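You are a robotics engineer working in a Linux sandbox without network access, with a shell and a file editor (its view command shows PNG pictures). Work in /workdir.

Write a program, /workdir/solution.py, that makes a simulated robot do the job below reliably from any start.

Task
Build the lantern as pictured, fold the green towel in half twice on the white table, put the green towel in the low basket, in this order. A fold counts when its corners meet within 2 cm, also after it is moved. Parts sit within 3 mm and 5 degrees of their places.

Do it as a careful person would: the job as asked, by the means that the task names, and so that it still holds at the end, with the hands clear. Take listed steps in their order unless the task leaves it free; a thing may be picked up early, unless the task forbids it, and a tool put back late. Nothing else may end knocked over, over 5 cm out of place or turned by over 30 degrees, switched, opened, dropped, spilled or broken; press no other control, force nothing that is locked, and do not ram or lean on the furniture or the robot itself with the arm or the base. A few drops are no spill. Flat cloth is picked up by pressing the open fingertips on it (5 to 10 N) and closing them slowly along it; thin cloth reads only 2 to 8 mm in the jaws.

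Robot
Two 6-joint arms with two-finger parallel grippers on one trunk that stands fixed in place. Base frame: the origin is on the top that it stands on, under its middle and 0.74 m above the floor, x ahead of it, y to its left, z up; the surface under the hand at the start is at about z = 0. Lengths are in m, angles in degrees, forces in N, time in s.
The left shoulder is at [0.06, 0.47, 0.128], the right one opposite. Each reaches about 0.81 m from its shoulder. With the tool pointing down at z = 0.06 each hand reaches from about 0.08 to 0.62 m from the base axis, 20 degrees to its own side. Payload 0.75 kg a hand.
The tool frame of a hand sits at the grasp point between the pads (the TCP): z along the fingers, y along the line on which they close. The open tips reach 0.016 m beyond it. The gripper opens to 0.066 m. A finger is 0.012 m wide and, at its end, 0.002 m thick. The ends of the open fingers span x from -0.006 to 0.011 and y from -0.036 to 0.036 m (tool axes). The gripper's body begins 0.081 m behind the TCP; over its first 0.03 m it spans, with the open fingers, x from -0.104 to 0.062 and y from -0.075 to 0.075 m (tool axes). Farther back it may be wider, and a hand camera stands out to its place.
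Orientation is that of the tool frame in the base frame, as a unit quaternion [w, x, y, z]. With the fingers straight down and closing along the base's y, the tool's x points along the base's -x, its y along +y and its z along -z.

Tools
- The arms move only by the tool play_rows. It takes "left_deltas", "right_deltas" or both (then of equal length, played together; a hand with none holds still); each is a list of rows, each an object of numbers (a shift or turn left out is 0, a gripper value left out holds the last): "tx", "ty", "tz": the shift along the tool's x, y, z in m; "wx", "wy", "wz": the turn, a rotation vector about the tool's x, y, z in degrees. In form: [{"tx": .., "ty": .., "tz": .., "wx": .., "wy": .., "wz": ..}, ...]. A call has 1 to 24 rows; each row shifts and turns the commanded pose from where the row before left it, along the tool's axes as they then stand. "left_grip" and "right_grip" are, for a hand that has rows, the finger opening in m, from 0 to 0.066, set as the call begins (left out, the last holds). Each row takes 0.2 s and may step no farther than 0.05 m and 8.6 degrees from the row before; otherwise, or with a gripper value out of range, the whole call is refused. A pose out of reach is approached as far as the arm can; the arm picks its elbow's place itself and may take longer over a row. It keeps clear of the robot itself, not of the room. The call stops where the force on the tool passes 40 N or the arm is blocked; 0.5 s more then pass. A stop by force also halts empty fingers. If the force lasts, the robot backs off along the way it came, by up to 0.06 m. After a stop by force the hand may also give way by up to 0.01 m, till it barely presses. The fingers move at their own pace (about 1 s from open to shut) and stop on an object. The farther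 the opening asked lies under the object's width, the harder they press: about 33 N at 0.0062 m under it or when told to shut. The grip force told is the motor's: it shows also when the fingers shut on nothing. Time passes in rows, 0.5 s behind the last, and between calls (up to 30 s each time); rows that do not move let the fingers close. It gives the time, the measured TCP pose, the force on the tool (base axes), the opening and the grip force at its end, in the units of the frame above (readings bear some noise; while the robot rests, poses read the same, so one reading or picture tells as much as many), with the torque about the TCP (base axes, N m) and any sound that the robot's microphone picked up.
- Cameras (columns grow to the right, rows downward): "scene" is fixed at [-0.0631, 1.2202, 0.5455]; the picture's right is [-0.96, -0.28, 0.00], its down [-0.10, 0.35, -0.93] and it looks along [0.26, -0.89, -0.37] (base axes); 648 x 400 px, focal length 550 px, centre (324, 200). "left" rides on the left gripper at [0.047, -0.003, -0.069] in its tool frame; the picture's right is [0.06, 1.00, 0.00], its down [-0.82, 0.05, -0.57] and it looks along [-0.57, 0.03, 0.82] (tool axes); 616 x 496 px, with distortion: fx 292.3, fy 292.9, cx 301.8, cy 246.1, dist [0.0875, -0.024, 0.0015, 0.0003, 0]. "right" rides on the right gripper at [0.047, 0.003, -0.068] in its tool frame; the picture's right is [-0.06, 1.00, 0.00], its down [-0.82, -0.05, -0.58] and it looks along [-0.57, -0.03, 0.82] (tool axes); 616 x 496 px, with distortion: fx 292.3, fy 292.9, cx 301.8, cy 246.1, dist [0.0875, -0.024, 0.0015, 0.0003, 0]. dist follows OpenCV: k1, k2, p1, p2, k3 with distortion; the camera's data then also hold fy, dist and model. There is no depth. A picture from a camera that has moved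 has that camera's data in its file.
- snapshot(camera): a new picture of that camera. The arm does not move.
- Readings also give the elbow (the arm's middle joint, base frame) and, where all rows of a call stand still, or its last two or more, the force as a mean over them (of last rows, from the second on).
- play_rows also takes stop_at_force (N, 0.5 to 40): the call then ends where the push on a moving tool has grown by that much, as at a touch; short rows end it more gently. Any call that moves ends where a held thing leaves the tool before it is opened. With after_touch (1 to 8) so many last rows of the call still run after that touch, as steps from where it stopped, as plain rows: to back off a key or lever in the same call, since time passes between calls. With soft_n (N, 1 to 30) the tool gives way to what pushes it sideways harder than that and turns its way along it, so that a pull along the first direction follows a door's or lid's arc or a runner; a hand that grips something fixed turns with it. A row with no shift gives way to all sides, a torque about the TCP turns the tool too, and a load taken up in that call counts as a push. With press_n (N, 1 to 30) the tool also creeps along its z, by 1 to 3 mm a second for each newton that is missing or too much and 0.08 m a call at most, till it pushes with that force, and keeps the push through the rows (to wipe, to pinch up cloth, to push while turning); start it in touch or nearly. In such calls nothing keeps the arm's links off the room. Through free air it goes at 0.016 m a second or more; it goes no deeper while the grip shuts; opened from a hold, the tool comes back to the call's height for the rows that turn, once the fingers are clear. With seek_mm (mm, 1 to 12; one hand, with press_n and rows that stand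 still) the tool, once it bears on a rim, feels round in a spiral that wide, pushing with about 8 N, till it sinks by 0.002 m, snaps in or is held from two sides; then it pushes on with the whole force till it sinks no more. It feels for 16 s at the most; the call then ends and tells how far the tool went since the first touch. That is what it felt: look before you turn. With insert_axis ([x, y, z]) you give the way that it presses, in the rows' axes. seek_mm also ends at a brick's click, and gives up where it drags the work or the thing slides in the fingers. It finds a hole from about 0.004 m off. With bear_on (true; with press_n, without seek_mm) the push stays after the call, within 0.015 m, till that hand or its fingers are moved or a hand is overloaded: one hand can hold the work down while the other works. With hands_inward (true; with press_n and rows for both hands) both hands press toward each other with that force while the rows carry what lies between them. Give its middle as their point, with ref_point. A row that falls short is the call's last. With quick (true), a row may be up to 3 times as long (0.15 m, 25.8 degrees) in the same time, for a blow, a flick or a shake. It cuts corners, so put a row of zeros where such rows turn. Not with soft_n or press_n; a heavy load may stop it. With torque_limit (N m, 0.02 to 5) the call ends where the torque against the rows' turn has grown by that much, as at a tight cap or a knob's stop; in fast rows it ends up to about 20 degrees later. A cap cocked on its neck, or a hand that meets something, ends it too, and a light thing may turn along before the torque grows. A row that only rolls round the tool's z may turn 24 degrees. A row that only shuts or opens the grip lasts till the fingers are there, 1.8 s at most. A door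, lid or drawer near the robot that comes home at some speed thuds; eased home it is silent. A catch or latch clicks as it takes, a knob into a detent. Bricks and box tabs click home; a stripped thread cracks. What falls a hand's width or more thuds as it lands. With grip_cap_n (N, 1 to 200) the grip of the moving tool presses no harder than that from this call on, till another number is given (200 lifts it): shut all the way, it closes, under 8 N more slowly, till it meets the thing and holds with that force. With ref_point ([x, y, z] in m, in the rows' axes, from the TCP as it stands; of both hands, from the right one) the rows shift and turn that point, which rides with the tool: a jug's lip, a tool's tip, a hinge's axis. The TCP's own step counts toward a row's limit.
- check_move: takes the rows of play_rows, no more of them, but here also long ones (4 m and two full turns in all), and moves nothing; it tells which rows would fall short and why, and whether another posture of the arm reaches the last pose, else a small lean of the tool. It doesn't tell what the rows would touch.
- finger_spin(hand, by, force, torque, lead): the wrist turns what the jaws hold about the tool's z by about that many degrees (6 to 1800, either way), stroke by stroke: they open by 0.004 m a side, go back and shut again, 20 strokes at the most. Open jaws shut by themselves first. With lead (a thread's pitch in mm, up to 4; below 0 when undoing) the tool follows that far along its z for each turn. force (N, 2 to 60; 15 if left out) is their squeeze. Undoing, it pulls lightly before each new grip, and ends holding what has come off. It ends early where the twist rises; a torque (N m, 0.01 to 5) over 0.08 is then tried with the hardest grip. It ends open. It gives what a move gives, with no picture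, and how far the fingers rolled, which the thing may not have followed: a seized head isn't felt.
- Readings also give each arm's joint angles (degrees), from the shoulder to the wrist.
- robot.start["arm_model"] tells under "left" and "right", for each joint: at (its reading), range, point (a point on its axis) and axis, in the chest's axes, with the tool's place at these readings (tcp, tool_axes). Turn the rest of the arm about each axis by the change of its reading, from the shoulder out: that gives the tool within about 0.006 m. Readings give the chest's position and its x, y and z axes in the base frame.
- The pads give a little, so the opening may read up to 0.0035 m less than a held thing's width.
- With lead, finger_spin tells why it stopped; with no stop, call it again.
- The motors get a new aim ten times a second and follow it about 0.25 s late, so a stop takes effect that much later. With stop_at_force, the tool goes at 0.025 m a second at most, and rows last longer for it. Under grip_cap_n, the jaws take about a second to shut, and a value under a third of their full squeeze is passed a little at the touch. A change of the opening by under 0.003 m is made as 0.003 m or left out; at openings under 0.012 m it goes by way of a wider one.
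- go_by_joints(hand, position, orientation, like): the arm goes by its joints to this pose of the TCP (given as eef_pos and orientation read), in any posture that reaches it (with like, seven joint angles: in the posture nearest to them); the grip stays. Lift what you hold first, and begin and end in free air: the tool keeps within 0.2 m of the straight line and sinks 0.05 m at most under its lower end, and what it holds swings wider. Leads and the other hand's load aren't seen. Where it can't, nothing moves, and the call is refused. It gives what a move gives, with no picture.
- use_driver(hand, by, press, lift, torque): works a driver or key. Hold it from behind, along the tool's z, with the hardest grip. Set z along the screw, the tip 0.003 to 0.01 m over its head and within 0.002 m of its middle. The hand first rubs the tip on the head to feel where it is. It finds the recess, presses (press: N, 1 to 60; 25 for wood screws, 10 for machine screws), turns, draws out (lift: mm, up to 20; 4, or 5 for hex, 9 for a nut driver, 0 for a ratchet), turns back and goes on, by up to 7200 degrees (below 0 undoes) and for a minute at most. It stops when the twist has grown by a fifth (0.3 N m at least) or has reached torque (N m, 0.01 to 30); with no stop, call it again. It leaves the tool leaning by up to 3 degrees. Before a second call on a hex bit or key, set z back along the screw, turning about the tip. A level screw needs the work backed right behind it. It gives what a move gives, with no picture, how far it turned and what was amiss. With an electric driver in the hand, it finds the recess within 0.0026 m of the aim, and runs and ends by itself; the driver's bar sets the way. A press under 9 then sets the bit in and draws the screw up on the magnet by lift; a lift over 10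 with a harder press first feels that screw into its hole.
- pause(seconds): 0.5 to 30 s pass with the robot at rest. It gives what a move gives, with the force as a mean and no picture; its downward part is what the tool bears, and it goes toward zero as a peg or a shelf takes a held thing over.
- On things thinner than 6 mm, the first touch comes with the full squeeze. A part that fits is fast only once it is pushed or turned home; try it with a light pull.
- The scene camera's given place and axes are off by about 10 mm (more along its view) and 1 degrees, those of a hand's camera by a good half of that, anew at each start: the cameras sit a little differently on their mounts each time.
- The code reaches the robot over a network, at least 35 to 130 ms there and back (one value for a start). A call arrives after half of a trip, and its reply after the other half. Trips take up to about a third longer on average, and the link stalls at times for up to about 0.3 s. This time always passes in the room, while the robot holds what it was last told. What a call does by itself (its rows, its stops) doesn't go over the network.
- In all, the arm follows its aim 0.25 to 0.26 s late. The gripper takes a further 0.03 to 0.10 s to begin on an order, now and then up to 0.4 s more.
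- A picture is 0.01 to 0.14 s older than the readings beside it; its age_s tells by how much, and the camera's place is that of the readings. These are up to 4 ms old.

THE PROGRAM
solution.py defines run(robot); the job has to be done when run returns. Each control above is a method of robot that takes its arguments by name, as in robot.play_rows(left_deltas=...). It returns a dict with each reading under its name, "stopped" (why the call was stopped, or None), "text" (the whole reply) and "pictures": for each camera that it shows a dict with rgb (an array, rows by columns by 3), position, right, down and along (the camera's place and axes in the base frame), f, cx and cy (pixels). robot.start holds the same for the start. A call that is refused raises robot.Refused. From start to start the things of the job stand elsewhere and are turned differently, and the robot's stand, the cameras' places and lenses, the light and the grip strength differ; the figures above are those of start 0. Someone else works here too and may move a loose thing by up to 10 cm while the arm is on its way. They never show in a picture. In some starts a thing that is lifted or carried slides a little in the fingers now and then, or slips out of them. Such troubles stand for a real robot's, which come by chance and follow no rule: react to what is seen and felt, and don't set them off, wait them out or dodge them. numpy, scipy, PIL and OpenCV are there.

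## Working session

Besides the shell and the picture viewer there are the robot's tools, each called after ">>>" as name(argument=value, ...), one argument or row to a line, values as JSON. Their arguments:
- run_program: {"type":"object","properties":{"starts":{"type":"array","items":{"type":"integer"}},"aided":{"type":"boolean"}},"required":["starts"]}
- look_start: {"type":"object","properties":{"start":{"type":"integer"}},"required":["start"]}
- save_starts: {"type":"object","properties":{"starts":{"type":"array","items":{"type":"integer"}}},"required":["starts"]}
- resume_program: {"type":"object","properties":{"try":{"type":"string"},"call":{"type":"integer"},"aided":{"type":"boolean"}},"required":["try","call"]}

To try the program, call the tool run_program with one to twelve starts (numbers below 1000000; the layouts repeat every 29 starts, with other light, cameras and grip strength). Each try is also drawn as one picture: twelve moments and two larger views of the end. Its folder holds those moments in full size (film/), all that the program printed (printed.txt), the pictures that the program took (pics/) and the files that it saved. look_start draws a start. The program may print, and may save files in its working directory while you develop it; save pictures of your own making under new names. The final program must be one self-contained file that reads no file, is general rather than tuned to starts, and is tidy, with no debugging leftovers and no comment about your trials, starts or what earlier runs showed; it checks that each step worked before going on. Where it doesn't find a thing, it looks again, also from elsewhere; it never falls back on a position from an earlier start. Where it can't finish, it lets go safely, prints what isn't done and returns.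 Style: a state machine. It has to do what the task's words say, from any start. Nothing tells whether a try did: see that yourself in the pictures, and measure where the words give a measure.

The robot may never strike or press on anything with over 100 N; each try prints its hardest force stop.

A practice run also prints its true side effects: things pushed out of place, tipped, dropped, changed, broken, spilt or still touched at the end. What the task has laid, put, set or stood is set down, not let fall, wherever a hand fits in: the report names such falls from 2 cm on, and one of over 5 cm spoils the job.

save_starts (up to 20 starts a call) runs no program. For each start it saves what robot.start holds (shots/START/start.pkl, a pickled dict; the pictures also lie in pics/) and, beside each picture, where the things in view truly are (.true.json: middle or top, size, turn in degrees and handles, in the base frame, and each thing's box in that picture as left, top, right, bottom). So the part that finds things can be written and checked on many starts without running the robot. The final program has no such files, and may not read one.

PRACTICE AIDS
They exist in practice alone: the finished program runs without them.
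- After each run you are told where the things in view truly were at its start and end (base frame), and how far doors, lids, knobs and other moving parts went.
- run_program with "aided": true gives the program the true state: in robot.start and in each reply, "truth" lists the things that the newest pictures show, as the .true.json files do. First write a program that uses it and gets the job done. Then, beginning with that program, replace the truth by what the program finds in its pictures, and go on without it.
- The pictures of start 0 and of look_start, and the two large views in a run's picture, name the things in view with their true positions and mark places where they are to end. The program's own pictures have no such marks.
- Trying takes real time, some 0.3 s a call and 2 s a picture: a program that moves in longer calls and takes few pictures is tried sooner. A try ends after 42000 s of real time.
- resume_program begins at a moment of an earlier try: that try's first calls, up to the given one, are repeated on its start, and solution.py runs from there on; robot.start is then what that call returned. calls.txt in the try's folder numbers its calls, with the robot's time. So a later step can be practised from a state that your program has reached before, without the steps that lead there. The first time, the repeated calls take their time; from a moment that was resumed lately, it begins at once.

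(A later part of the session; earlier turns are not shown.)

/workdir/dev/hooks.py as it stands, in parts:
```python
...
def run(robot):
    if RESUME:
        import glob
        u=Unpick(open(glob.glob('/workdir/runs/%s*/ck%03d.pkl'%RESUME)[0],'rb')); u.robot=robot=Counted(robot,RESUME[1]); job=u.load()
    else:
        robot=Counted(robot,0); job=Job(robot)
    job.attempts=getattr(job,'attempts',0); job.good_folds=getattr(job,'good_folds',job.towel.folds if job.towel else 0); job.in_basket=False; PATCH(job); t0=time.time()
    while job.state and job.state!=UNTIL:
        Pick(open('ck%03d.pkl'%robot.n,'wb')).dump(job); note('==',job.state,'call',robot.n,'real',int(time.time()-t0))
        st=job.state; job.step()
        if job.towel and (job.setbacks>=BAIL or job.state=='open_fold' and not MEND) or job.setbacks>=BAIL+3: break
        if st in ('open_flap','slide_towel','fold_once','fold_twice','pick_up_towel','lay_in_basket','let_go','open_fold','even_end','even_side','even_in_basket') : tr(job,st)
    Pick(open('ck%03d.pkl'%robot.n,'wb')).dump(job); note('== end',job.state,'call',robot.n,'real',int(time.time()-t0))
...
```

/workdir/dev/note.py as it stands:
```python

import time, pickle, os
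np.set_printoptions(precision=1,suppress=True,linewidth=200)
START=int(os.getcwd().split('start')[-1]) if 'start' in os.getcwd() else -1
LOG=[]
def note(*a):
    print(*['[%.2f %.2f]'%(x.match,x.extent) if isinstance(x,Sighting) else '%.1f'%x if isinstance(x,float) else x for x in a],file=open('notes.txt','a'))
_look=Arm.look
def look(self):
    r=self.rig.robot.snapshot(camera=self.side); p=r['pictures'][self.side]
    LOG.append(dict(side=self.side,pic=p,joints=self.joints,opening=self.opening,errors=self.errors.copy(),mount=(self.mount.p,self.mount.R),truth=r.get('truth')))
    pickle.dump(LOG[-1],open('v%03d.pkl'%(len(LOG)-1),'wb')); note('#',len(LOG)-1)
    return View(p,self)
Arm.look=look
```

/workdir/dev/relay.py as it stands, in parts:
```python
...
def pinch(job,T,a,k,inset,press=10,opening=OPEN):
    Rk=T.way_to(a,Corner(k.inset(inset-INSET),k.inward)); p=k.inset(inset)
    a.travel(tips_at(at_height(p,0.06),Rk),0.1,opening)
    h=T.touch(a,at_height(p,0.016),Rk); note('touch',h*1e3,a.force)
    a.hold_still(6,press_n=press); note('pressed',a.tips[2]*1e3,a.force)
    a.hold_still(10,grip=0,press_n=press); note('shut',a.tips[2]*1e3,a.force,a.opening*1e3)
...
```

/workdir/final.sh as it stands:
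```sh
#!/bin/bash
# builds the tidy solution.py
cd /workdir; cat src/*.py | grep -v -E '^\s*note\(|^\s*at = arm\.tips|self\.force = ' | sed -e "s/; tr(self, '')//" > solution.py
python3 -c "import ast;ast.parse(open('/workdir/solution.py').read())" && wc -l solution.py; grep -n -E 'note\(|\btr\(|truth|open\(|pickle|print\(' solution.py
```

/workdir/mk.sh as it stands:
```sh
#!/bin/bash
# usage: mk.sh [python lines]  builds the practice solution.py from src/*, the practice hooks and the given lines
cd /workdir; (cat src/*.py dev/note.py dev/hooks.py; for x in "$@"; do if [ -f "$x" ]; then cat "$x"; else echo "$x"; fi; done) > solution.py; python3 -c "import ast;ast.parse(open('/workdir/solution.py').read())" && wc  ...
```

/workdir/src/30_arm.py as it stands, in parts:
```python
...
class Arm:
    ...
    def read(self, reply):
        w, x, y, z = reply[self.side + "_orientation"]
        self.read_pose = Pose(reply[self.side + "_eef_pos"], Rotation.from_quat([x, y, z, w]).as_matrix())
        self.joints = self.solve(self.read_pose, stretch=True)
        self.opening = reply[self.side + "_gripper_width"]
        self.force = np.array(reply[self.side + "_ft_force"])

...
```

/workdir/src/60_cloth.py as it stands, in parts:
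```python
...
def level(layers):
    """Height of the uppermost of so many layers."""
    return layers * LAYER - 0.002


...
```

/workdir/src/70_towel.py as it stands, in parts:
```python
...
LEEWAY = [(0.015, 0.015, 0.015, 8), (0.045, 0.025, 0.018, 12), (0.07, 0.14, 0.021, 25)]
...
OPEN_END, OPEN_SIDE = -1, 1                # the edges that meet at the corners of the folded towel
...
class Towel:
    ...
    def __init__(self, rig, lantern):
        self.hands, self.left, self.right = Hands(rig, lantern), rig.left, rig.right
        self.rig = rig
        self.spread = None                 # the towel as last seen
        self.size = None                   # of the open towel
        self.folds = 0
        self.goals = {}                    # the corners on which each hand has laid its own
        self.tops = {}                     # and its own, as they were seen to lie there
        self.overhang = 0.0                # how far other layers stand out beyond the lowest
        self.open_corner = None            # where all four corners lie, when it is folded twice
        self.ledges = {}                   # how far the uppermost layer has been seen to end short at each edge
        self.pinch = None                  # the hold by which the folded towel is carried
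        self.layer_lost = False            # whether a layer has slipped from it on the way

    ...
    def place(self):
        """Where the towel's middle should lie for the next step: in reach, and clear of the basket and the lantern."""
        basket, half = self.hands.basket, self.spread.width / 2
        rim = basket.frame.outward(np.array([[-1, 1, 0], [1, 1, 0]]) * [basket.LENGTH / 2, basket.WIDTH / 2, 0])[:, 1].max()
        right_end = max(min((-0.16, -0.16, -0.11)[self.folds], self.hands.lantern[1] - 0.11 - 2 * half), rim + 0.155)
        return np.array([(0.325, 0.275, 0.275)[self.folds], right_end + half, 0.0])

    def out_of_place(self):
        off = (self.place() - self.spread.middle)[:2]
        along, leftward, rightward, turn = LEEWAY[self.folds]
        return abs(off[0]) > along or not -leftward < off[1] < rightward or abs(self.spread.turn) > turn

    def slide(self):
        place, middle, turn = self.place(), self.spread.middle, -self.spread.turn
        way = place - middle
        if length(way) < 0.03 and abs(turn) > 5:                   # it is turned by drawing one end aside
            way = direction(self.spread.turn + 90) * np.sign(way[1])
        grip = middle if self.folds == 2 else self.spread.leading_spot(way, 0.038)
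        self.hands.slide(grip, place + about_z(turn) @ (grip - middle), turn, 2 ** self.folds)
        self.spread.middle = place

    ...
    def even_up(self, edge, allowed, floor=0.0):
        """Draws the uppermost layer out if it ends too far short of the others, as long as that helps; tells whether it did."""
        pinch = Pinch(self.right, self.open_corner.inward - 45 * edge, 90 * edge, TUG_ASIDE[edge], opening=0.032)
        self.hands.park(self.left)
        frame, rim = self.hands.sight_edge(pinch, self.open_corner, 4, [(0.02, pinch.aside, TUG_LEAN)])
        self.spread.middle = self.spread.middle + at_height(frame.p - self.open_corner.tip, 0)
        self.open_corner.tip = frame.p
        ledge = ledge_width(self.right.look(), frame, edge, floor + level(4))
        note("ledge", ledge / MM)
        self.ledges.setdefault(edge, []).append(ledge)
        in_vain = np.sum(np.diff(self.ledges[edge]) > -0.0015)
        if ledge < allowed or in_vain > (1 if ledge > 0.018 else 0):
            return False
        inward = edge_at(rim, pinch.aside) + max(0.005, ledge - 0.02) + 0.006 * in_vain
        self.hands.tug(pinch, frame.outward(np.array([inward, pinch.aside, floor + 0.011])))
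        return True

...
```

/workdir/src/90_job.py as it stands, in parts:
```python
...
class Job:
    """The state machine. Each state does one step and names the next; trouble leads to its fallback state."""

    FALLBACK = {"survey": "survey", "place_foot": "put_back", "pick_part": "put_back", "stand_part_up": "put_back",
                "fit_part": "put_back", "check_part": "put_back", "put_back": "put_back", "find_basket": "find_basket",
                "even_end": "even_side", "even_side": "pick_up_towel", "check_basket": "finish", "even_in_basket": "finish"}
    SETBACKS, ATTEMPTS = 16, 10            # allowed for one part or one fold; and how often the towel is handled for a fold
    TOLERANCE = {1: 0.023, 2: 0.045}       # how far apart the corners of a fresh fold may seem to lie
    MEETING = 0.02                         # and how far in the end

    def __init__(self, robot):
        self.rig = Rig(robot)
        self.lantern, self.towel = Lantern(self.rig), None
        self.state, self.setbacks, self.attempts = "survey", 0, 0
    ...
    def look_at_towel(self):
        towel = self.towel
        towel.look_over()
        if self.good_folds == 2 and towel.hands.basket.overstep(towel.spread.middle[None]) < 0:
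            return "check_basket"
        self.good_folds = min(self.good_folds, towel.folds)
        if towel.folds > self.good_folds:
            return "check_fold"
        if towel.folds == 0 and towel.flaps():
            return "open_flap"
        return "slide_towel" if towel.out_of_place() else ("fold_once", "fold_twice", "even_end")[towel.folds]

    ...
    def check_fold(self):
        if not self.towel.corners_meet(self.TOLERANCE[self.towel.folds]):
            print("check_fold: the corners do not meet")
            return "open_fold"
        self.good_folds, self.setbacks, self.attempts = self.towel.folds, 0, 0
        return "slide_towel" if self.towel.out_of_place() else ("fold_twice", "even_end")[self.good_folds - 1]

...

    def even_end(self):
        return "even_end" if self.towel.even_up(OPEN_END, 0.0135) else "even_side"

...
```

```bash
cd /workdir && for s in 329 1025 1034 345 425; do echo "--- $s"; sed -n '/== fold_once/,$p' runs/230_start$s/notes.txt | grep -E "^==|TRUTH|landing|^carried|^goal|^ledge|^shut|^pinch|^slid|misfit" | sed -e 's/TRUTH \([^ ]*\) \([^ ]*\) \([^ ]*\) \([^ ]*\) | rel\([^|]*\)|.*/T \1 \2 \3 \4 rel\5/' -e 's/ call.*//' | grep -v "== look_at\|== check_fold" | cut -c1-110 | tr '\n' ';' | sed 's/==/\n/g'; echo; done
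```

```text
--- 329

 fold_once;pinch right nod 24 off -0.9 touch 5.6 a 38.1 side -19.1 [0.1 0.  0.1];pinch left nod 0 off -0.1 touch 1.6 a 39.4 side 18.2 [ 0.1 -0.3 12.5];shut 2.5 5.0;T 186,0,3 462,7,15 454,450,5 194,459,6 rel -268,-450 8,-443 -260,9 ;carried [-2.8  3.3 -4.8] [-1.  -2.7 -2.7] 2.5 4.3;goal right [-24.   6.];goal left [ 5. -1.];landing 35;landing 15;carried [1.8 1.5 1.6] [0.9 1.4 1.2] 2.2 4.3;T 174,2,3 185,-10,12 214,429,48 196,454,7 rel -40,-427 -29,-439 -18,25 ;misfit right [14. -2.] [ 14.  -12.2];misfit left [ 3. -7.] [ 3.9 -8.3];
 fold_twice;pinch left nod 0 off -1.1 touch 2.5 a 42.5 side 50.9 [-1.8  0.3  1.4];shut 7.2;T 173,4,3 185,-8,12 202,425,42 209,437,22 rel -29,-421 -17,-433 7,12 ;carried [ 0.8  1.7 -1.8] 6.8;carried [ 0.5  0.  -0.4] 6.8;goal left [-11.  -1.];landing 28;carried [ 1.1  1.2 -0.9] 6.8;T 173,4,3 185,-9,7 177,-10,12 170,5,18 rel -4,14 8,1 -7,15 ;misfit left [-4. 14.] [-5.1 22.1];
 slide_towel;slid left 0 [255.  97.   0.] [20.  22.3  0. ] 6.4 [-2.4 -4.7 14.8] [ 1.6 -7.7  3.2];T 202,17,3 215,6,7 207,4,12 199,18,18 rel -5,13 8,2 -8,14 ;
 even_end;ledge 17.0;T 204,5,3 218,-5,7 208,-8,11 200,3,20 rel -4,13 10,3 -8,11 ;
 even_end;ledge 10.0;T 204,5,3 218,-5,7 208,-8,11 200,3,20 rel -4,13 10,3 -8,11 ;
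 even_side;ledge 0.0;T 204,5,3 218,-5,7 208,-8,11 200,3,20 rel -4,13 10,3 -8,11 ;
 pick_up_towel;pinch right depth 38.0 edge [12.7  4.9 -0.2 -0.6 -0.5] nod 0 touch 2.1;shut 10.4;T 203,8,12 210,7,30 197,9,41 190,19,48 rel 6,-1 13,-2 -7,10 ;carried [0.4 0.3 0.4] 9.4;carried [ 2.1 -1.1 -2. ] 9.4;T 207,84,324 212,82,344 198,84,352 190,96,355 rel 9,0 14,-2 -8,12 ;
 lay_in_basket;carried [ 1.1  0.  -1.9] 9.4;carried [-0.9  0.1 -1.2] 9.4;T 277,-196,42 280,-202,62 283,-194,72 297,-187,75 rel -6,-2 -3,-8 14,7 ;T 259,-194,7 250,-204,10 251,-195,17 264,-183,23 rel 8,1 -1,-9 13,12 ;
 check_basket;
 even_in_basket;ledge 16.0;T 259,-194,7 250,-204,10 251,-195,17 264,-183,23 rel 8,1 -1,-9 13,12 ;
 finish;
 end None;
--- 1025

 fold_once;pinch right nod 21 off -1.3 touch 5.6 a 38.3 side -19.2 [-6.9 -6.  -1. ];pinch left nod 0 off 0.3 touch 0.9 a 39.4 side 18.0 [-0.2 -0.3  8.6];shut 4.0 4.3;T 185,-6,3 461,-3,21 454,444,5 195,453,7 rel -269,-450 7,-447 -259,9 ;carried [-1.4  2.3  5.6] [-1.4 -2.7 -1.5] 2.8 4.1;goal right [-24.   6.];goal left [5. 2.];landing 35;landing 15;carried [-0.6  0.8 -0.7] [1.2 0.4 0.4] 2.6 4.1;T 177,-4,3 192,-16,9 217,432,40 195,450,6 rel -40,-436 -25,-448 -22,18 ;misfit right [17.  1.] [18.9 -8.1];misfit left [  2. -10.] [ 3.  -9.2];
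 fold_twice;pinch left nod 0 off -1.5 touch 2.3 a 42.6 side 51.1 [-4.8 -0.9  6.2];shut 6.2;T 177,-1,3 192,-12,10 219,431,27 215,432,3 rel -42,-432 -27,-443 -4,1 ;carried [-0.8  1.  -1.3] 5.0;goal left [  1. -12.];landing 28;carried [ 2.5 -0.6 -0.8] 5.0;T 177,-1,3 193,-13,8 177,-6,17 177,-2,22 rel 0,5 16,-7 0,4 ;misfit left [ 2. 10.] [-1.1 19.1];
 even_end;ledge 9.0;T 177,-1,3 193,-13,8 177,-6,17 177,-2,22 rel 0,5 16,-7 0,4 ;
 even_side;ledge 0.0;T 177,-1,3 193,-13,8 177,-6,17 177,-2,22 rel 0,5 16,-7 0,4 ;
 pick_up_towel;pinch right depth 38.0 edge [ 3.4 -1.5 -5.  -3.7 -3.5] nod -3 touch 3.2;shut 10.0;T 186,-2,8 188,2,37 171,10,45 172,14,49 rel 15,-12 17,-8 1,4 ;carried [ 0.9  0.  -0.4] 9.5;carried [-0.5 -0.7 -2.3] 9.4;T 195,71,315 189,78,348 172,87,355 172,93,358 rel 23,-16 17,-9 0,6 ;
 lay_in_basket;carried [ 0.1  0.2 -1.9] 9.4;carried [-0.2 -0.3  0.5] 9.4;T 267,-197,43 277,-202,67 288,-188,75 299,-192,77 rel -21,-9 -11,-14 11,-4 ;T 244,-196,7 243,-205,13 247,-189,18 256,-186,23 rel -3,-7 -4,-16 9,3 ;
 check_basket;
 even_in_basket;ledge 13.0;T 244,-196,7 243,-205,13 247,-189,18 256,-186,23 rel -3,-7 -4,-16 9,3 ;
 finish;
 end None;
--- 1034

 fold_once;pinch right nod 18 off -0.8 touch 5.3 a 38.5 side -19.2 [1.3 0.2 0.4];pinch left nod 0 off 0.1 touch 1.3 a 39.6 side 18.1 [-1.2 -0.1 10.6];shut 2.6 4.1;T 177,2,3 452,2,23 452,449,5 192,462,7 rel -275,-447 0,-447 -260,13 ;carried [-2.4  2.4  1.3] [ 0.3 -1.9 -1.6] 2.4 3.8;goal right [-25.   8.];goal left [3. 2.];landing 35;landing 11;carried [0.8 0.1 3.2] [-0.   0.1  0.5] 2.4 3.8;T 168,5,3 176,-7,7 209,443,37 192,459,7 rel -41,-438 -33,-450 -17,16 ;misfit right [7. 1.] [  9.  -10.9];misfit left [ 1. -8.] [ 4.9 -9. ];
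 fold_twice;pinch left nod 0 off 1.3 touch 2.3 a 41.8 side 51.1 [-1.2 -0.3  1.3];shut 7.4;T 168,9,3 175,-3,7 189,434,32 204,442,20 rel -21,-425 -14,-437 15,8 ;carried [ 0.1  1.9 -1.6] 7.2;carried [ 0.7  0.4 -0.5] 7.0;goal left [-8.  8.];landing 28;carried [ 2.2 -0.1 -0.2] 6.7;T 166,14,3 173,1,7 168,2,15 164,16,19 rel -2,12 5,-1 -4,14 ;misfit left [-2. 13.] [-2.2 20.2];
 even_end;ledge 17.0;T 167,5,3 175,-8,7 169,-6,14 164,3,20 rel -2,11 6,-2 -5,9 ;
 even_end;ledge 9.0;T 167,5,3 175,-8,7 169,-6,14 164,3,20 rel -2,11 6,-2 -5,9 ;
 even_side;ledge 0.0;T 167,5,3 175,-8,7 169,-6,14 164,3,20 rel -2,11 6,-2 -5,9 ;
 pick_up_towel;pinch right depth 38.0 edge [10.6  6.7  0.6 -1.5 -1.2] nod -9 touch 3.4;shut 8.6;T 153,15,9 165,4,20 153,9,31 149,17,31 rel 0,6 12,-5 -4,8 ;carried [ 1.8 -1.  -1.9] 8.4;carried [ 0.8 -0.2 -2.6] 8.4;T 173,76,315 175,82,341 162,89,348 158,96,348 rel 11,-13 13,-7 -4,7 ;
 lay_in_basket;carried [ 1.   1.1 -0.7] 8.2;carried [0.2 2.5 0.5] 7.9;T 276,-186,18 287,-184,41 285,-176,54 296,-170,56 rel -9,-10 2,-8 11,6 ;T 290,-173,7 282,-180,19 272,-175,25 282,-169,28 rel 18,2 10,-5 10,6 ;
 check_basket;
 even_in_basket;ledge 9.0;T 290,-173,7 282,-180,19 272,-175,25 282,-169,28 rel 18,2 10,-5 10,6 ;
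 finish;
 end None;
--- 345

 fold_once;pinch right nod 27 off 0.5 touch 7.2 a 39.5 side -19.9 [4.5 3.7 0.7];pinch left nod 0 off -0.2 touch 1.8 a 40.3 side 19.4 [ 0.7  0.  10.1];shut 4.2 4.2;T 201,-11,3 462,-5,4 454,447,5 195,448,4 rel -253,-458 8,-452 -259,1 ;carried [-4.   3.  -0.5] [-1.4 -2.8 -2.6] 4.0 4.0;goal right [-24.   2.];goal left [ 5. -6.];landing 35;landing 23;carried [-0.2  0.8  0.1] [ 1.3 -0.1  1.7] 4.0 3.7;T 176,-12,3 175,-24,19 197,430,11 200,440,3 rel -21,-442 -22,-454 3,10 ;misfit right [2. 0.] [ -5.  -10.5];misfit left [ 2. -8.] [ 6.1 -9.5];
 slide_towel;slid left 0 [307.2 331.3   0. ] [ 5.8 28.   0. ] 1.5 [ 1.  -7.   5.5] [ 3.9 -3.9  6.8];T 180,9,3 179,-2,19 202,451,10 205,461,3 rel -22,-442 -23,-453 3,10 ;
 fold_twice;pinch left nod 0 off -0.6 touch 2.2 a 42.5 side 52.0 [-2.5  0.5 -0.6];shut 7.3;T 180,11,3 179,-1,19 219,441,26 226,440,12 rel -39,-430 -40,-442 7,-1 ;carried [-1.4  2.3 -1.7] 6.6;goal left [1. 3.];landing 28;carried [ 1.4 -0.8  1.1] 6.4;T 180,10,3 177,-2,8 185,-6,16 186,0,21 rel -5,16 -8,4 1,6 ;misfit left [7. 4.] [6. 9.];
 even_end;ledge 5.0;T 180,10,3 177,-2,8 185,-6,16 186,0,21 rel -5,16 -8,4 1,6 ;
 even_side;ledge 11.0;T 180,10,3 177,-2,8 184,-6,16 183,-1,21 rel -4,16 -7,4 -1,5 ;
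 even_side;ledge 7.0;T 180,10,3 177,-2,8 184,-6,16 183,-1,21 rel -4,16 -7,4 -1,5 ;
 pick_up_towel;pinch right depth 38.0 edge [-0.1 -3.2 -5.3 -3.4 -4.5] nod 0 touch 3.6;shut 9.0;T 197,6,13 182,7,39 187,8,49 188,12,53 rel 10,-2 -5,-1 1,4 ;carried [-0.3 -1.7 -1.6] 8.6;carried [0.5 0.7 0.6] 8.6;T 199,83,331 180,86,353 184,87,362 185,91,366 rel 15,-4 -4,-1 1,4 ;
 lay_in_basket;carried [-0.5  1.  -1.5] 8.6;carried [ 0.7  2.  -0.4] 8.6;T 261,-205,49 269,-197,72 271,-204,79 277,-204,81 rel -10,-1 -2,7 6,0 ;T 233,-198,7 227,-196,13 229,-203,21 235,-200,26 rel 4,5 -2,7 6,3 ;
 check_basket;
 even_in_basket;ledge 9.0;T 233,-198,7 227,-196,13 229,-203,21 235,-200,26 rel 4,5 -2,7 6,3 ;
 finish;
 end None;
--- 425

 fold_once;pinch right nod 21 off -0.6 touch 5.2 a 37.6 side -19.0 [-9.5 -8.7  0.4];pinch left nod 0 off 0.1 touch 1.3 a 40.2 side 17.5 [-0.3  0.3 10.1];shut 3.5 6.7;T 178,0,3 453,0,19 453,448,5 191,459,7 rel -275,-448 0,-448 -262,11 ;carried [-2.1  2.2 -0.5] [-0.5 -3.8 -1.9] 2.7 3.8;goal right [-26.   6.];goal left [ 0. -1.];landing 35;landing 11;carried [ 0.2 -0.9  0.3] [-0.6  0.7 -0.4] 2.6 3.8;T 173,1,3 175,-8,5 232,434,39 192,457,7 rel -59,-433 -57,-442 -40,23 ;misfit right [ 3. -1.] [ 10.1 -11. ];misfit left [-1. -9.] [ 2.9 -9. ];
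 fold_twice;pinch left nod 0 off -0.0 touch 2.5 a 42.9 side 51.4 [ 0.5  0.5 -1.4];shut 6.2;T 172,4,3 174,-5,5 185,431,31 199,438,13 rel -13,-427 -11,-436 14,7 ;carried [-2.1  1.1 -0.5] 5.9;goal left [-2.  1.];landing 28;carried [ 3.6  2.  -0. ] 5.8;T 170,4,3 173,-6,6 175,1,15 174,11,20 rel -5,3 -2,-7 -1,10 ;misfit left [-1. 16.] [-1.2 21.2];
 even_end;ledge 19.0;T 171,-5,3 175,-15,3 175,-8,15 175,-4,20 rel -4,3 0,-7 0,4 ;
 even_end;ledge 11.0;T 171,-5,3 175,-15,3 175,-8,15 175,-4,20 rel -4,3 0,-7 0,4 ;
 even_side;ledge 0.0;T 171,-5,3 175,-15,3 175,-8,15 175,-4,20 rel -4,3 0,-7 0,4 ;
 pick_up_towel;pinch right depth 38.0 edge [12.6  9.1  4.7  3.1  5.1] nod -6 touch 3.1;shut 9.0;T 156,6,13 160,-4,21 156,6,30 155,11,37 rel 0,0 4,-10 -1,5 ;carried [-0.2 -0.4 -0.6] 8.5;carried [ 1.  -0.9 -0.4] 8.5;T 169,74,315 162,73,334 160,83,340 158,89,347 rel 9,-9 2,-10 -2,6 ;
 lay_in_basket;carried [ 0.6  0.8 -3.6] 8.3;carried [ 0.   2.9 -0.2] 8.3;T 278,-172,38 278,-171,53 289,-172,62 308,-172,69 rel -11,0 -11,1 19,0 ;T 263,-169,7 260,-168,13 263,-173,19 273,-169,24 rel 0,4 -3,5 10,4 ;
 check_basket;
 even_in_basket;ledge 14.0;T 263,-169,7 260,-168,13 263,-173,19 273,-169,24 rel 0,4 -3,5 10,4 ;
 finish;
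 end None;
```

```bash
cd /workdir && python3 - <<'E'
p='src/70_towel.py'; s=open(p).read()
s=s.replace('''        """Where the towel's middle should lie for the next step: in reach, and clear of the basket and the lantern."""''','''        """The middle and the turn that the towel should have for the next step: in reach, clear of the basket and the lantern."""''')
s=s.replace('''        return np.array([(0.325, 0.275, 0.275)[self.folds], right_end + half, 0.0])
''','''        if self.folds == 0 and right_end + 2 * half > self.left.shoulder[1] - 0.07:      # the left hand needs room before its own arm
            return np.array([0.335, right_end + half, 0.0]), -5
        return np.array([(0.325, 0.275, 0.275)[self.folds], right_end + half, 0.0]), 0
''')
s=s.replace('''        off = (self.place() - self.spread.middle)[:2]
        along, leftward, rightward, turn = LEEWAY[self.folds]
        return abs(off[0]) > along or not -leftward < off[1] < rightward or abs(self.spread.turn) > turn
''','''        (place, slant), (along, leftward, rightward, turn) = self.place(), LEEWAY[self.folds]
        off = place - self.spread.middle
        return abs(off[0]) > along or not -leftward < off[1] < rightward or abs(slant - self.spread.turn) > turn
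''')
s=s.replace('''        place, middle, turn = self.place(), self.spread.middle, -self.spread.turn
        way = place - middle
''','''        (place, slant), middle = self.place(), self.spread.middle
        way, turn = place - middle, slant - self.spread.turn
''')
s=s.replace('''        self.goals = {}
        return True
''','''        self.goals, self.ledges = {}, {}
        return True
''')
s=s.replace('''        """Draws the uppermost layer out if it ends too far short of the others, as long as that helps; tells whether it did."""
''','''        """Draws the uppermost layer out if it ends too far short of the others, as long as that helps; tells whether it did."""
        top = floor + level(2 ** self.folds)
''')
s=s.replace("frame, edge, floor + level(4))","frame, edge, top)")
s=s.replace("np.array([inward, pinch.aside, floor + 0.011])","np.array([inward, pinch.aside, top - 0.007])")
open(p,'w').write(s)
p='src/90_job.py'; s=open(p).read()
s=s.replace('("fold_once", "fold_twice", "even_end")[towel.folds]','("fold_once", "even_first_fold", "even_end")[towel.folds]')
s=s.replace('("fold_twice", "even_end")[self.good_folds - 1]','("even_first_fold", "even_end")[self.good_folds - 1]')
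s=s.replace('''    def even_end(self):''','''    def even_first_fold(self):
        return "even_first_fold" if self.towel.even_up(OPEN_SIDE, 0.0075) else "fold_twice"

    def even_end(self):''')
s=s.replace('''                "even_end": "even_side", "even_side": "pick_up_towel", "check_basket": "finish", "even_in_basket": "finish"}''','''                "even_first_fold": "fold_twice", "even_end": "even_side", "even_side": "pick_up_towel",
                "check_basket": "finish", "even_in_basket": "finish"}''')
open(p,'w').write(s)
E
sed -i "s/'even_end','even_side'/'even_first_fold','even_end','even_side'/" dev/hooks.py; for s in 329 1025 1034; do grep -E "== (slide_towel|check_fold|fold_once)" runs/230_start$s/notes.txt | head -4 | tr '\n' ' '; echo; done; grep -E "== (check_fold|fold_once)" runs/227_start411/notes.txt runs/227_start405/notes.txt | head -12
```

```text
== slide_towel call 240 real 411 == fold_once call 260 real 447 == check_fold call 304 real 560 == check_fold call 337 real 649 
== slide_towel call 239 real 395 == fold_once call 262 real 434 == check_fold call 311 real 548 == check_fold call 342 real 637 
== slide_towel call 275 real 446 == fold_once call 296 real 481 == check_fold call 344 real 592 == check_fold call 377 real 685 
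runs/227_start411/notes.txt:== fold_once call 270 real 480
runs/227_start411/notes.txt:== check_fold call 309 real 568
runs/227_start411/notes.txt:== fold_once call 378 real 729
runs/227_start411/notes.txt:== check_fold call 418 real 834
runs/227_start411/notes.txt:== check_fold call 452 real 912
runs/227_start405/notes.txt:== fold_once call 286 real 488
runs/227_start405/notes.txt:== check_fold call 333 real 607
runs/227_start405/notes.txt:== check_fold call 368 real 692
```

```bash
cd /workdir && ./mk.sh BAIL=13 MEND=True "resume_from({1025:('230_start1025',311),329:('230_start329',240),1034:('230_start1034',275)})"
```

```text
2433 solution.py
```

>>> resume_program(
  try="230_start1025",
  call=311,
  aided=true,
)

```text
start 1025: the program ran to its end; ended at 677 s after 117 calls; force stops 0; side effects: none; picture: runs/231_start1025/film.png
truly, at the start (base frame, m): lantern foot middle [0.25, 0.448, 0.015], turned -96.0 degrees; lantern cup middle [0.178, 0.316, 0.007], turned -46.0 degrees; lantern tealight middle [0.347, 0.594, 0.009], turned -167.0 degrees; lantern glass middle [0.366, 0.498, 0.035], turned 93.0 degrees; lantern band middle [0.582, 0.505, 0.008], turned 28.0 degrees; lantern crown middle [0.404, 0.37, 0.013], turned 5.0 degrees; green towel middle [0.371, 0.088, 0.004], its own corners [[0.237, -0.146, 0.003], [0.378, -0.021, 0.008], [0.489, 0.33, 0.003], [0.402, 0.147, 0.008]], 81% lying open; white table top [0.35, 0.1, 0.0], turned -90.0 degrees; low basket top [0.366, -0.256, 0.004], turned -89.0 degrees; parts bin middle [0.395, -0.46, 0.063], turned -90.0 degrees; low basket middle [0.366, -0.256, 0.034], turned -89.0 degrees; parts bin middle [0.65, -0.46, 0.063], turned -90.0 degrees; lid middle [0.7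, -0.25, 0.249], turned -90.0 degrees; fabric softener middle [0.7, -0.25, 0.132], turned -90.0 degrees
truly, at the end (base frame, m): lantern foot middle [0.232, 0.637, 0.015], turned -45.0 degrees; lantern glass middle [0.231, 0.638, 0.059], turned -178.0 degrees; lantern band middle [0.231, 0.637, 0.032], turned -158.0 degrees; lantern crown middle [0.232, 0.638, 0.1], turned 75.0 degrees; green towel middle [0.355, -0.254, 0.016], its own corners [[0.251, -0.182, 0.007], [0.242, -0.191, 0.012], [0.249, -0.183, 0.022], [0.253, -0.178, 0.026]], 27% lying open; white table top [0.35, 0.1, 0.0], turned -90.0 degrees; low basket top [0.366, -0.256, 0.004], turned -89.0 degrees; parts bin middle [0.395, -0.46, 0.063], turned -90.0 degrees; low basket middle [0.366, -0.256, 0.034], turned -89.0 degrees; parts bin middle [0.65, -0.46, 0.063], turned -90.0 degrees; lid middle [0.7, -0.25, 0.249], turned -90.0 degrees; laundry powder box middle [0.7, 0.45, 0.118], turned -90.0 degrees
Done.
```

>>> resume_program(
  try="230_start329",
  call=240,
  aided=true,
)

```text
start 329: the program ran to its end; ended at 735 s after 221 calls; force stops 0; side effects: none; picture: runs/232_start329/film.png
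truly, at the start (base frame, m): lantern foot middle [0.25, 0.448, 0.015], turned -96.0 degrees; lantern cup middle [0.178, 0.316, 0.007], turned -46.0 degrees; lantern tealight middle [0.347, 0.594, 0.009], turned -167.0 degrees; lantern glass middle [0.366, 0.498, 0.035], turned 93.0 degrees; lantern band middle [0.582, 0.505, 0.008], turned 28.0 degrees; lantern crown middle [0.404, 0.37, 0.013], turned 5.0 degrees; green towel middle [0.371, 0.088, 0.004], its own corners [[0.237, -0.146, 0.003], [0.378, -0.021, 0.008], [0.489, 0.33, 0.003], [0.402, 0.147, 0.008]], 81% lying open; white table top [0.35, 0.1, 0.0], turned -90.0 degrees; low basket top [0.366, -0.256, 0.004], turned -89.0 degrees; parts bin middle [0.395, -0.46, 0.063], turned -90.0 degrees; low basket middle [0.366, -0.256, 0.034], turned -89.0 degrees; parts bin middle [0.65, -0.46, 0.063], turned -90.0 degrees; lid middle [0.7, -0.25, 0.249], turned -90.0 degrees; fabric softener middle [0.7, -0.25, 0.132], turned -90.0 degrees; laundry powder box middle [0.7, 0.45, 0.118], turned -90.0 degrees
truly, at the end (base frame, m): lantern foot middle [0.231, 0.632, 0.015], turned -45.0 degrees; lantern glass middle [0.231, 0.632, 0.059], turned 130.0 degrees; lantern band middle [0.231, 0.632, 0.032], turned 44.0 degrees; lantern crown middle [0.231, 0.631, 0.1], turned 61.0 degrees; green towel middle [0.349, -0.258, 0.016], its own corners [[0.235, -0.198, 0.007], [0.228, -0.198, 0.012], [0.231, -0.206, 0.018], [0.24, -0.203, 0.031]], 26% lying open; white table top [0.35, 0.1, 0.0], turned -90.0 degrees; low basket top [0.366, -0.256, 0.004], turned -89.0 degrees; parts bin middle [0.395, -0.46, 0.063], turned -90.0 degrees; low basket middle [0.366, -0.256, 0.034], turned -89.0 degrees; parts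 bin middle [0.65, -0.46, 0.063], turned -90.0 degrees; laundry powder box middle [0.7, 0.45, 0.118], turned -90.0 degrees
Done.
```

```bash
cd /workdir && cat > dev/ft.sh <<'E'
for d in "$@"; do echo "--- $d"; cat runs/$d*/notes.txt | sed -n '/== \(slide_towel\|fold_once\|check_fold\)/,$p' | grep -E "^==|TRUTH|landing|^goal|^ledge|^shut|^pinch r|misfit|TROUBLE|^spread 0" | sed -e 's/TRUTH \([^ ]*\) \([^ ]*\) \([^ ]*\) \([^ ]*\) | rel\([^|]*\)|.*/T \1 \2 \3 \4/' -e 's/ call.*//' -e 's/ off .*//' -e 's/ edge .*//' | grep -v "== look_at\|== check_fold" | cut -c1-70 | tr '\n' ';' | sed 's/==/\n/g'; echo; done
E
bash dev/ft.sh 231 232
```

```text
--- 231
misfit right [17.  1.] [18.9 -8.1];misfit left [  2. -10.] [ 3.  -9.2];
 even_first_fold;ledge 13.0;T 174,-2,3 182,-12,8 193,438,12 195,451,3;
 even_first_fold;ledge 4.0;T 174,-2,3 182,-12,8 193,438,12 195,451,3;
 fold_twice;shut 7.1;T 175,0,3 183,-10,8 212,434,12 216,433,3;goal left [-2. -8.];landing 28;T 175,-1,3 183,-12,7 177,-5,20 177,1,24;misfit left [-1.  2.] [-2.  7.];
 even_end;ledge 13.0;T 175,-1,3 183,-12,7 177,-5,20 177,1,24;
 even_side;ledge 4.0;T 175,-1,3 183,-12,7 177,-5,20 177,1,24;
 pick_up_towel;pinch right depth 38.0;shut 10.1;T 172,2,10 173,6,35 167,21,48 173,27,53;T 181,76,321 178,85,348 172,101,360 176,107,363;
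 lay_in_basket;T 272,-184,42 282,-185,65 298,-181,71 311,-192,75;T 252,-183,7 243,-191,12 251,-183,23 265,-180,25;
 check_basket;
 even_in_basket;ledge 25.0;T 251,-182,7 242,-191,12 249,-183,22 253,-178,26;
 even_in_basket;ledge 11.0;T 251,-182,7 242,-191,12 249,-183,22 253,-178,26;
 finish;
 end None;
--- 232

 slide_towel;T 189,6,3 479,-12,12 495,446,3 201,461,7;spread 0 1341.9 [343.5 224.5] -2.3 [189.7   4. ] [484.  -16.2] [496.3 ;
 fold_once;pinch right nod 21;shut 3.2 4.3;T 198,4,3 463,-7,22 482,440,5 222,464,6;goal right [-20.   5.];goal left [-0. -2.];landing 35;landing 23;T 181,7,3 184,-4,6 223,447,12 224,459,4;misfit right [2. 0.] [  2.1 -13.5];misfit left [  0. -10.] [  5.  -11.4];
 even_first_fold;ledge 0.0;T 181,7,3 184,-4,6 223,447,12 224,459,4;
 fold_twice;shut 6.8;T 181,10,3 184,-1,6 243,431,34 241,436,3;goal left [ 1. -1.];landing 28;T 182,8,3 185,-3,7 197,-8,23 195,10,25;misfit left [-3. -5.] [-3. -0.];
 even_end;ledge 18.0;T 184,1,3 186,-10,6 198,-16,14 197,-5,23;
 even_end;ledge 7.0;T 184,1,3 186,-10,6 198,-16,14 197,-5,23;
 even_side;ledge 15.0;T 172,3,3 174,-9,7 182,-14,15 181,0,28;
 even_side;ledge 5.0;T 172,3,3 174,-9,7 182,-14,15 181,0,28;
 pick_up_towel;pinch right depth 38.0;shut 10.4;T 175,4,19 175,0,38 182,-1,49 181,14,52;T 181,85,340 181,75,356 187,73,367 187,93,370;
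 lay_in_basket;T 283,-193,47 281,-197,69 284,-207,78 304,-204,75;T 250,-196,7 244,-195,12 247,-203,20 266,-198,31;
 check_basket;
 even_in_basket;ledge 23.0;T 244,-198,7 237,-197,12 240,-205,18 253,-200,29;
 even_in_basket;ledge 19.0;T 235,-198,7 228,-198,12 231,-206,18 240,-203,31;
 even_in_basket;ledge 11.0;T 235,-198,7 228,-198,12 231,-206,18 240,-203,31;
 finish;
 end None;
```

```bash
cd /workdir && ./final.sh; python3 dev/unused.py; sed -n '/== survey/,/== place_foot/p' runs/230_start423/notes.txt | tr '\n' ' ' | cut -c1-400; ls runs/228_start423/pics | head -8
```

```text
2330 solution.py
2167:            print(f"{self.state}: {trouble}")
2273:            print("check_fold: the corners do not meet")
2318:        print("Not done: " + "; ".join(undone) if undone else "Done.")
unused def run
undefined {'Rotation', 'cv2', 'np', 'least_squares'}
long []
blank runs []
== survey call 0 real 0 # 0 # 1 # 2 # 3 # 4 # 5 # 6 # 7 # 8 # 9 # 10 # 11 # 12 # 13 # 14 # 15 # 16 # 17 # 18 # 19 # 20 # 21 # 22 # 23 # 24 # 25 # 26 == place_foot call 61 real 101 
000_left.json
000_left.png
000_right.json
000_right.png
000_scene.json
000_scene.png
003_left.json
003_left.png
```

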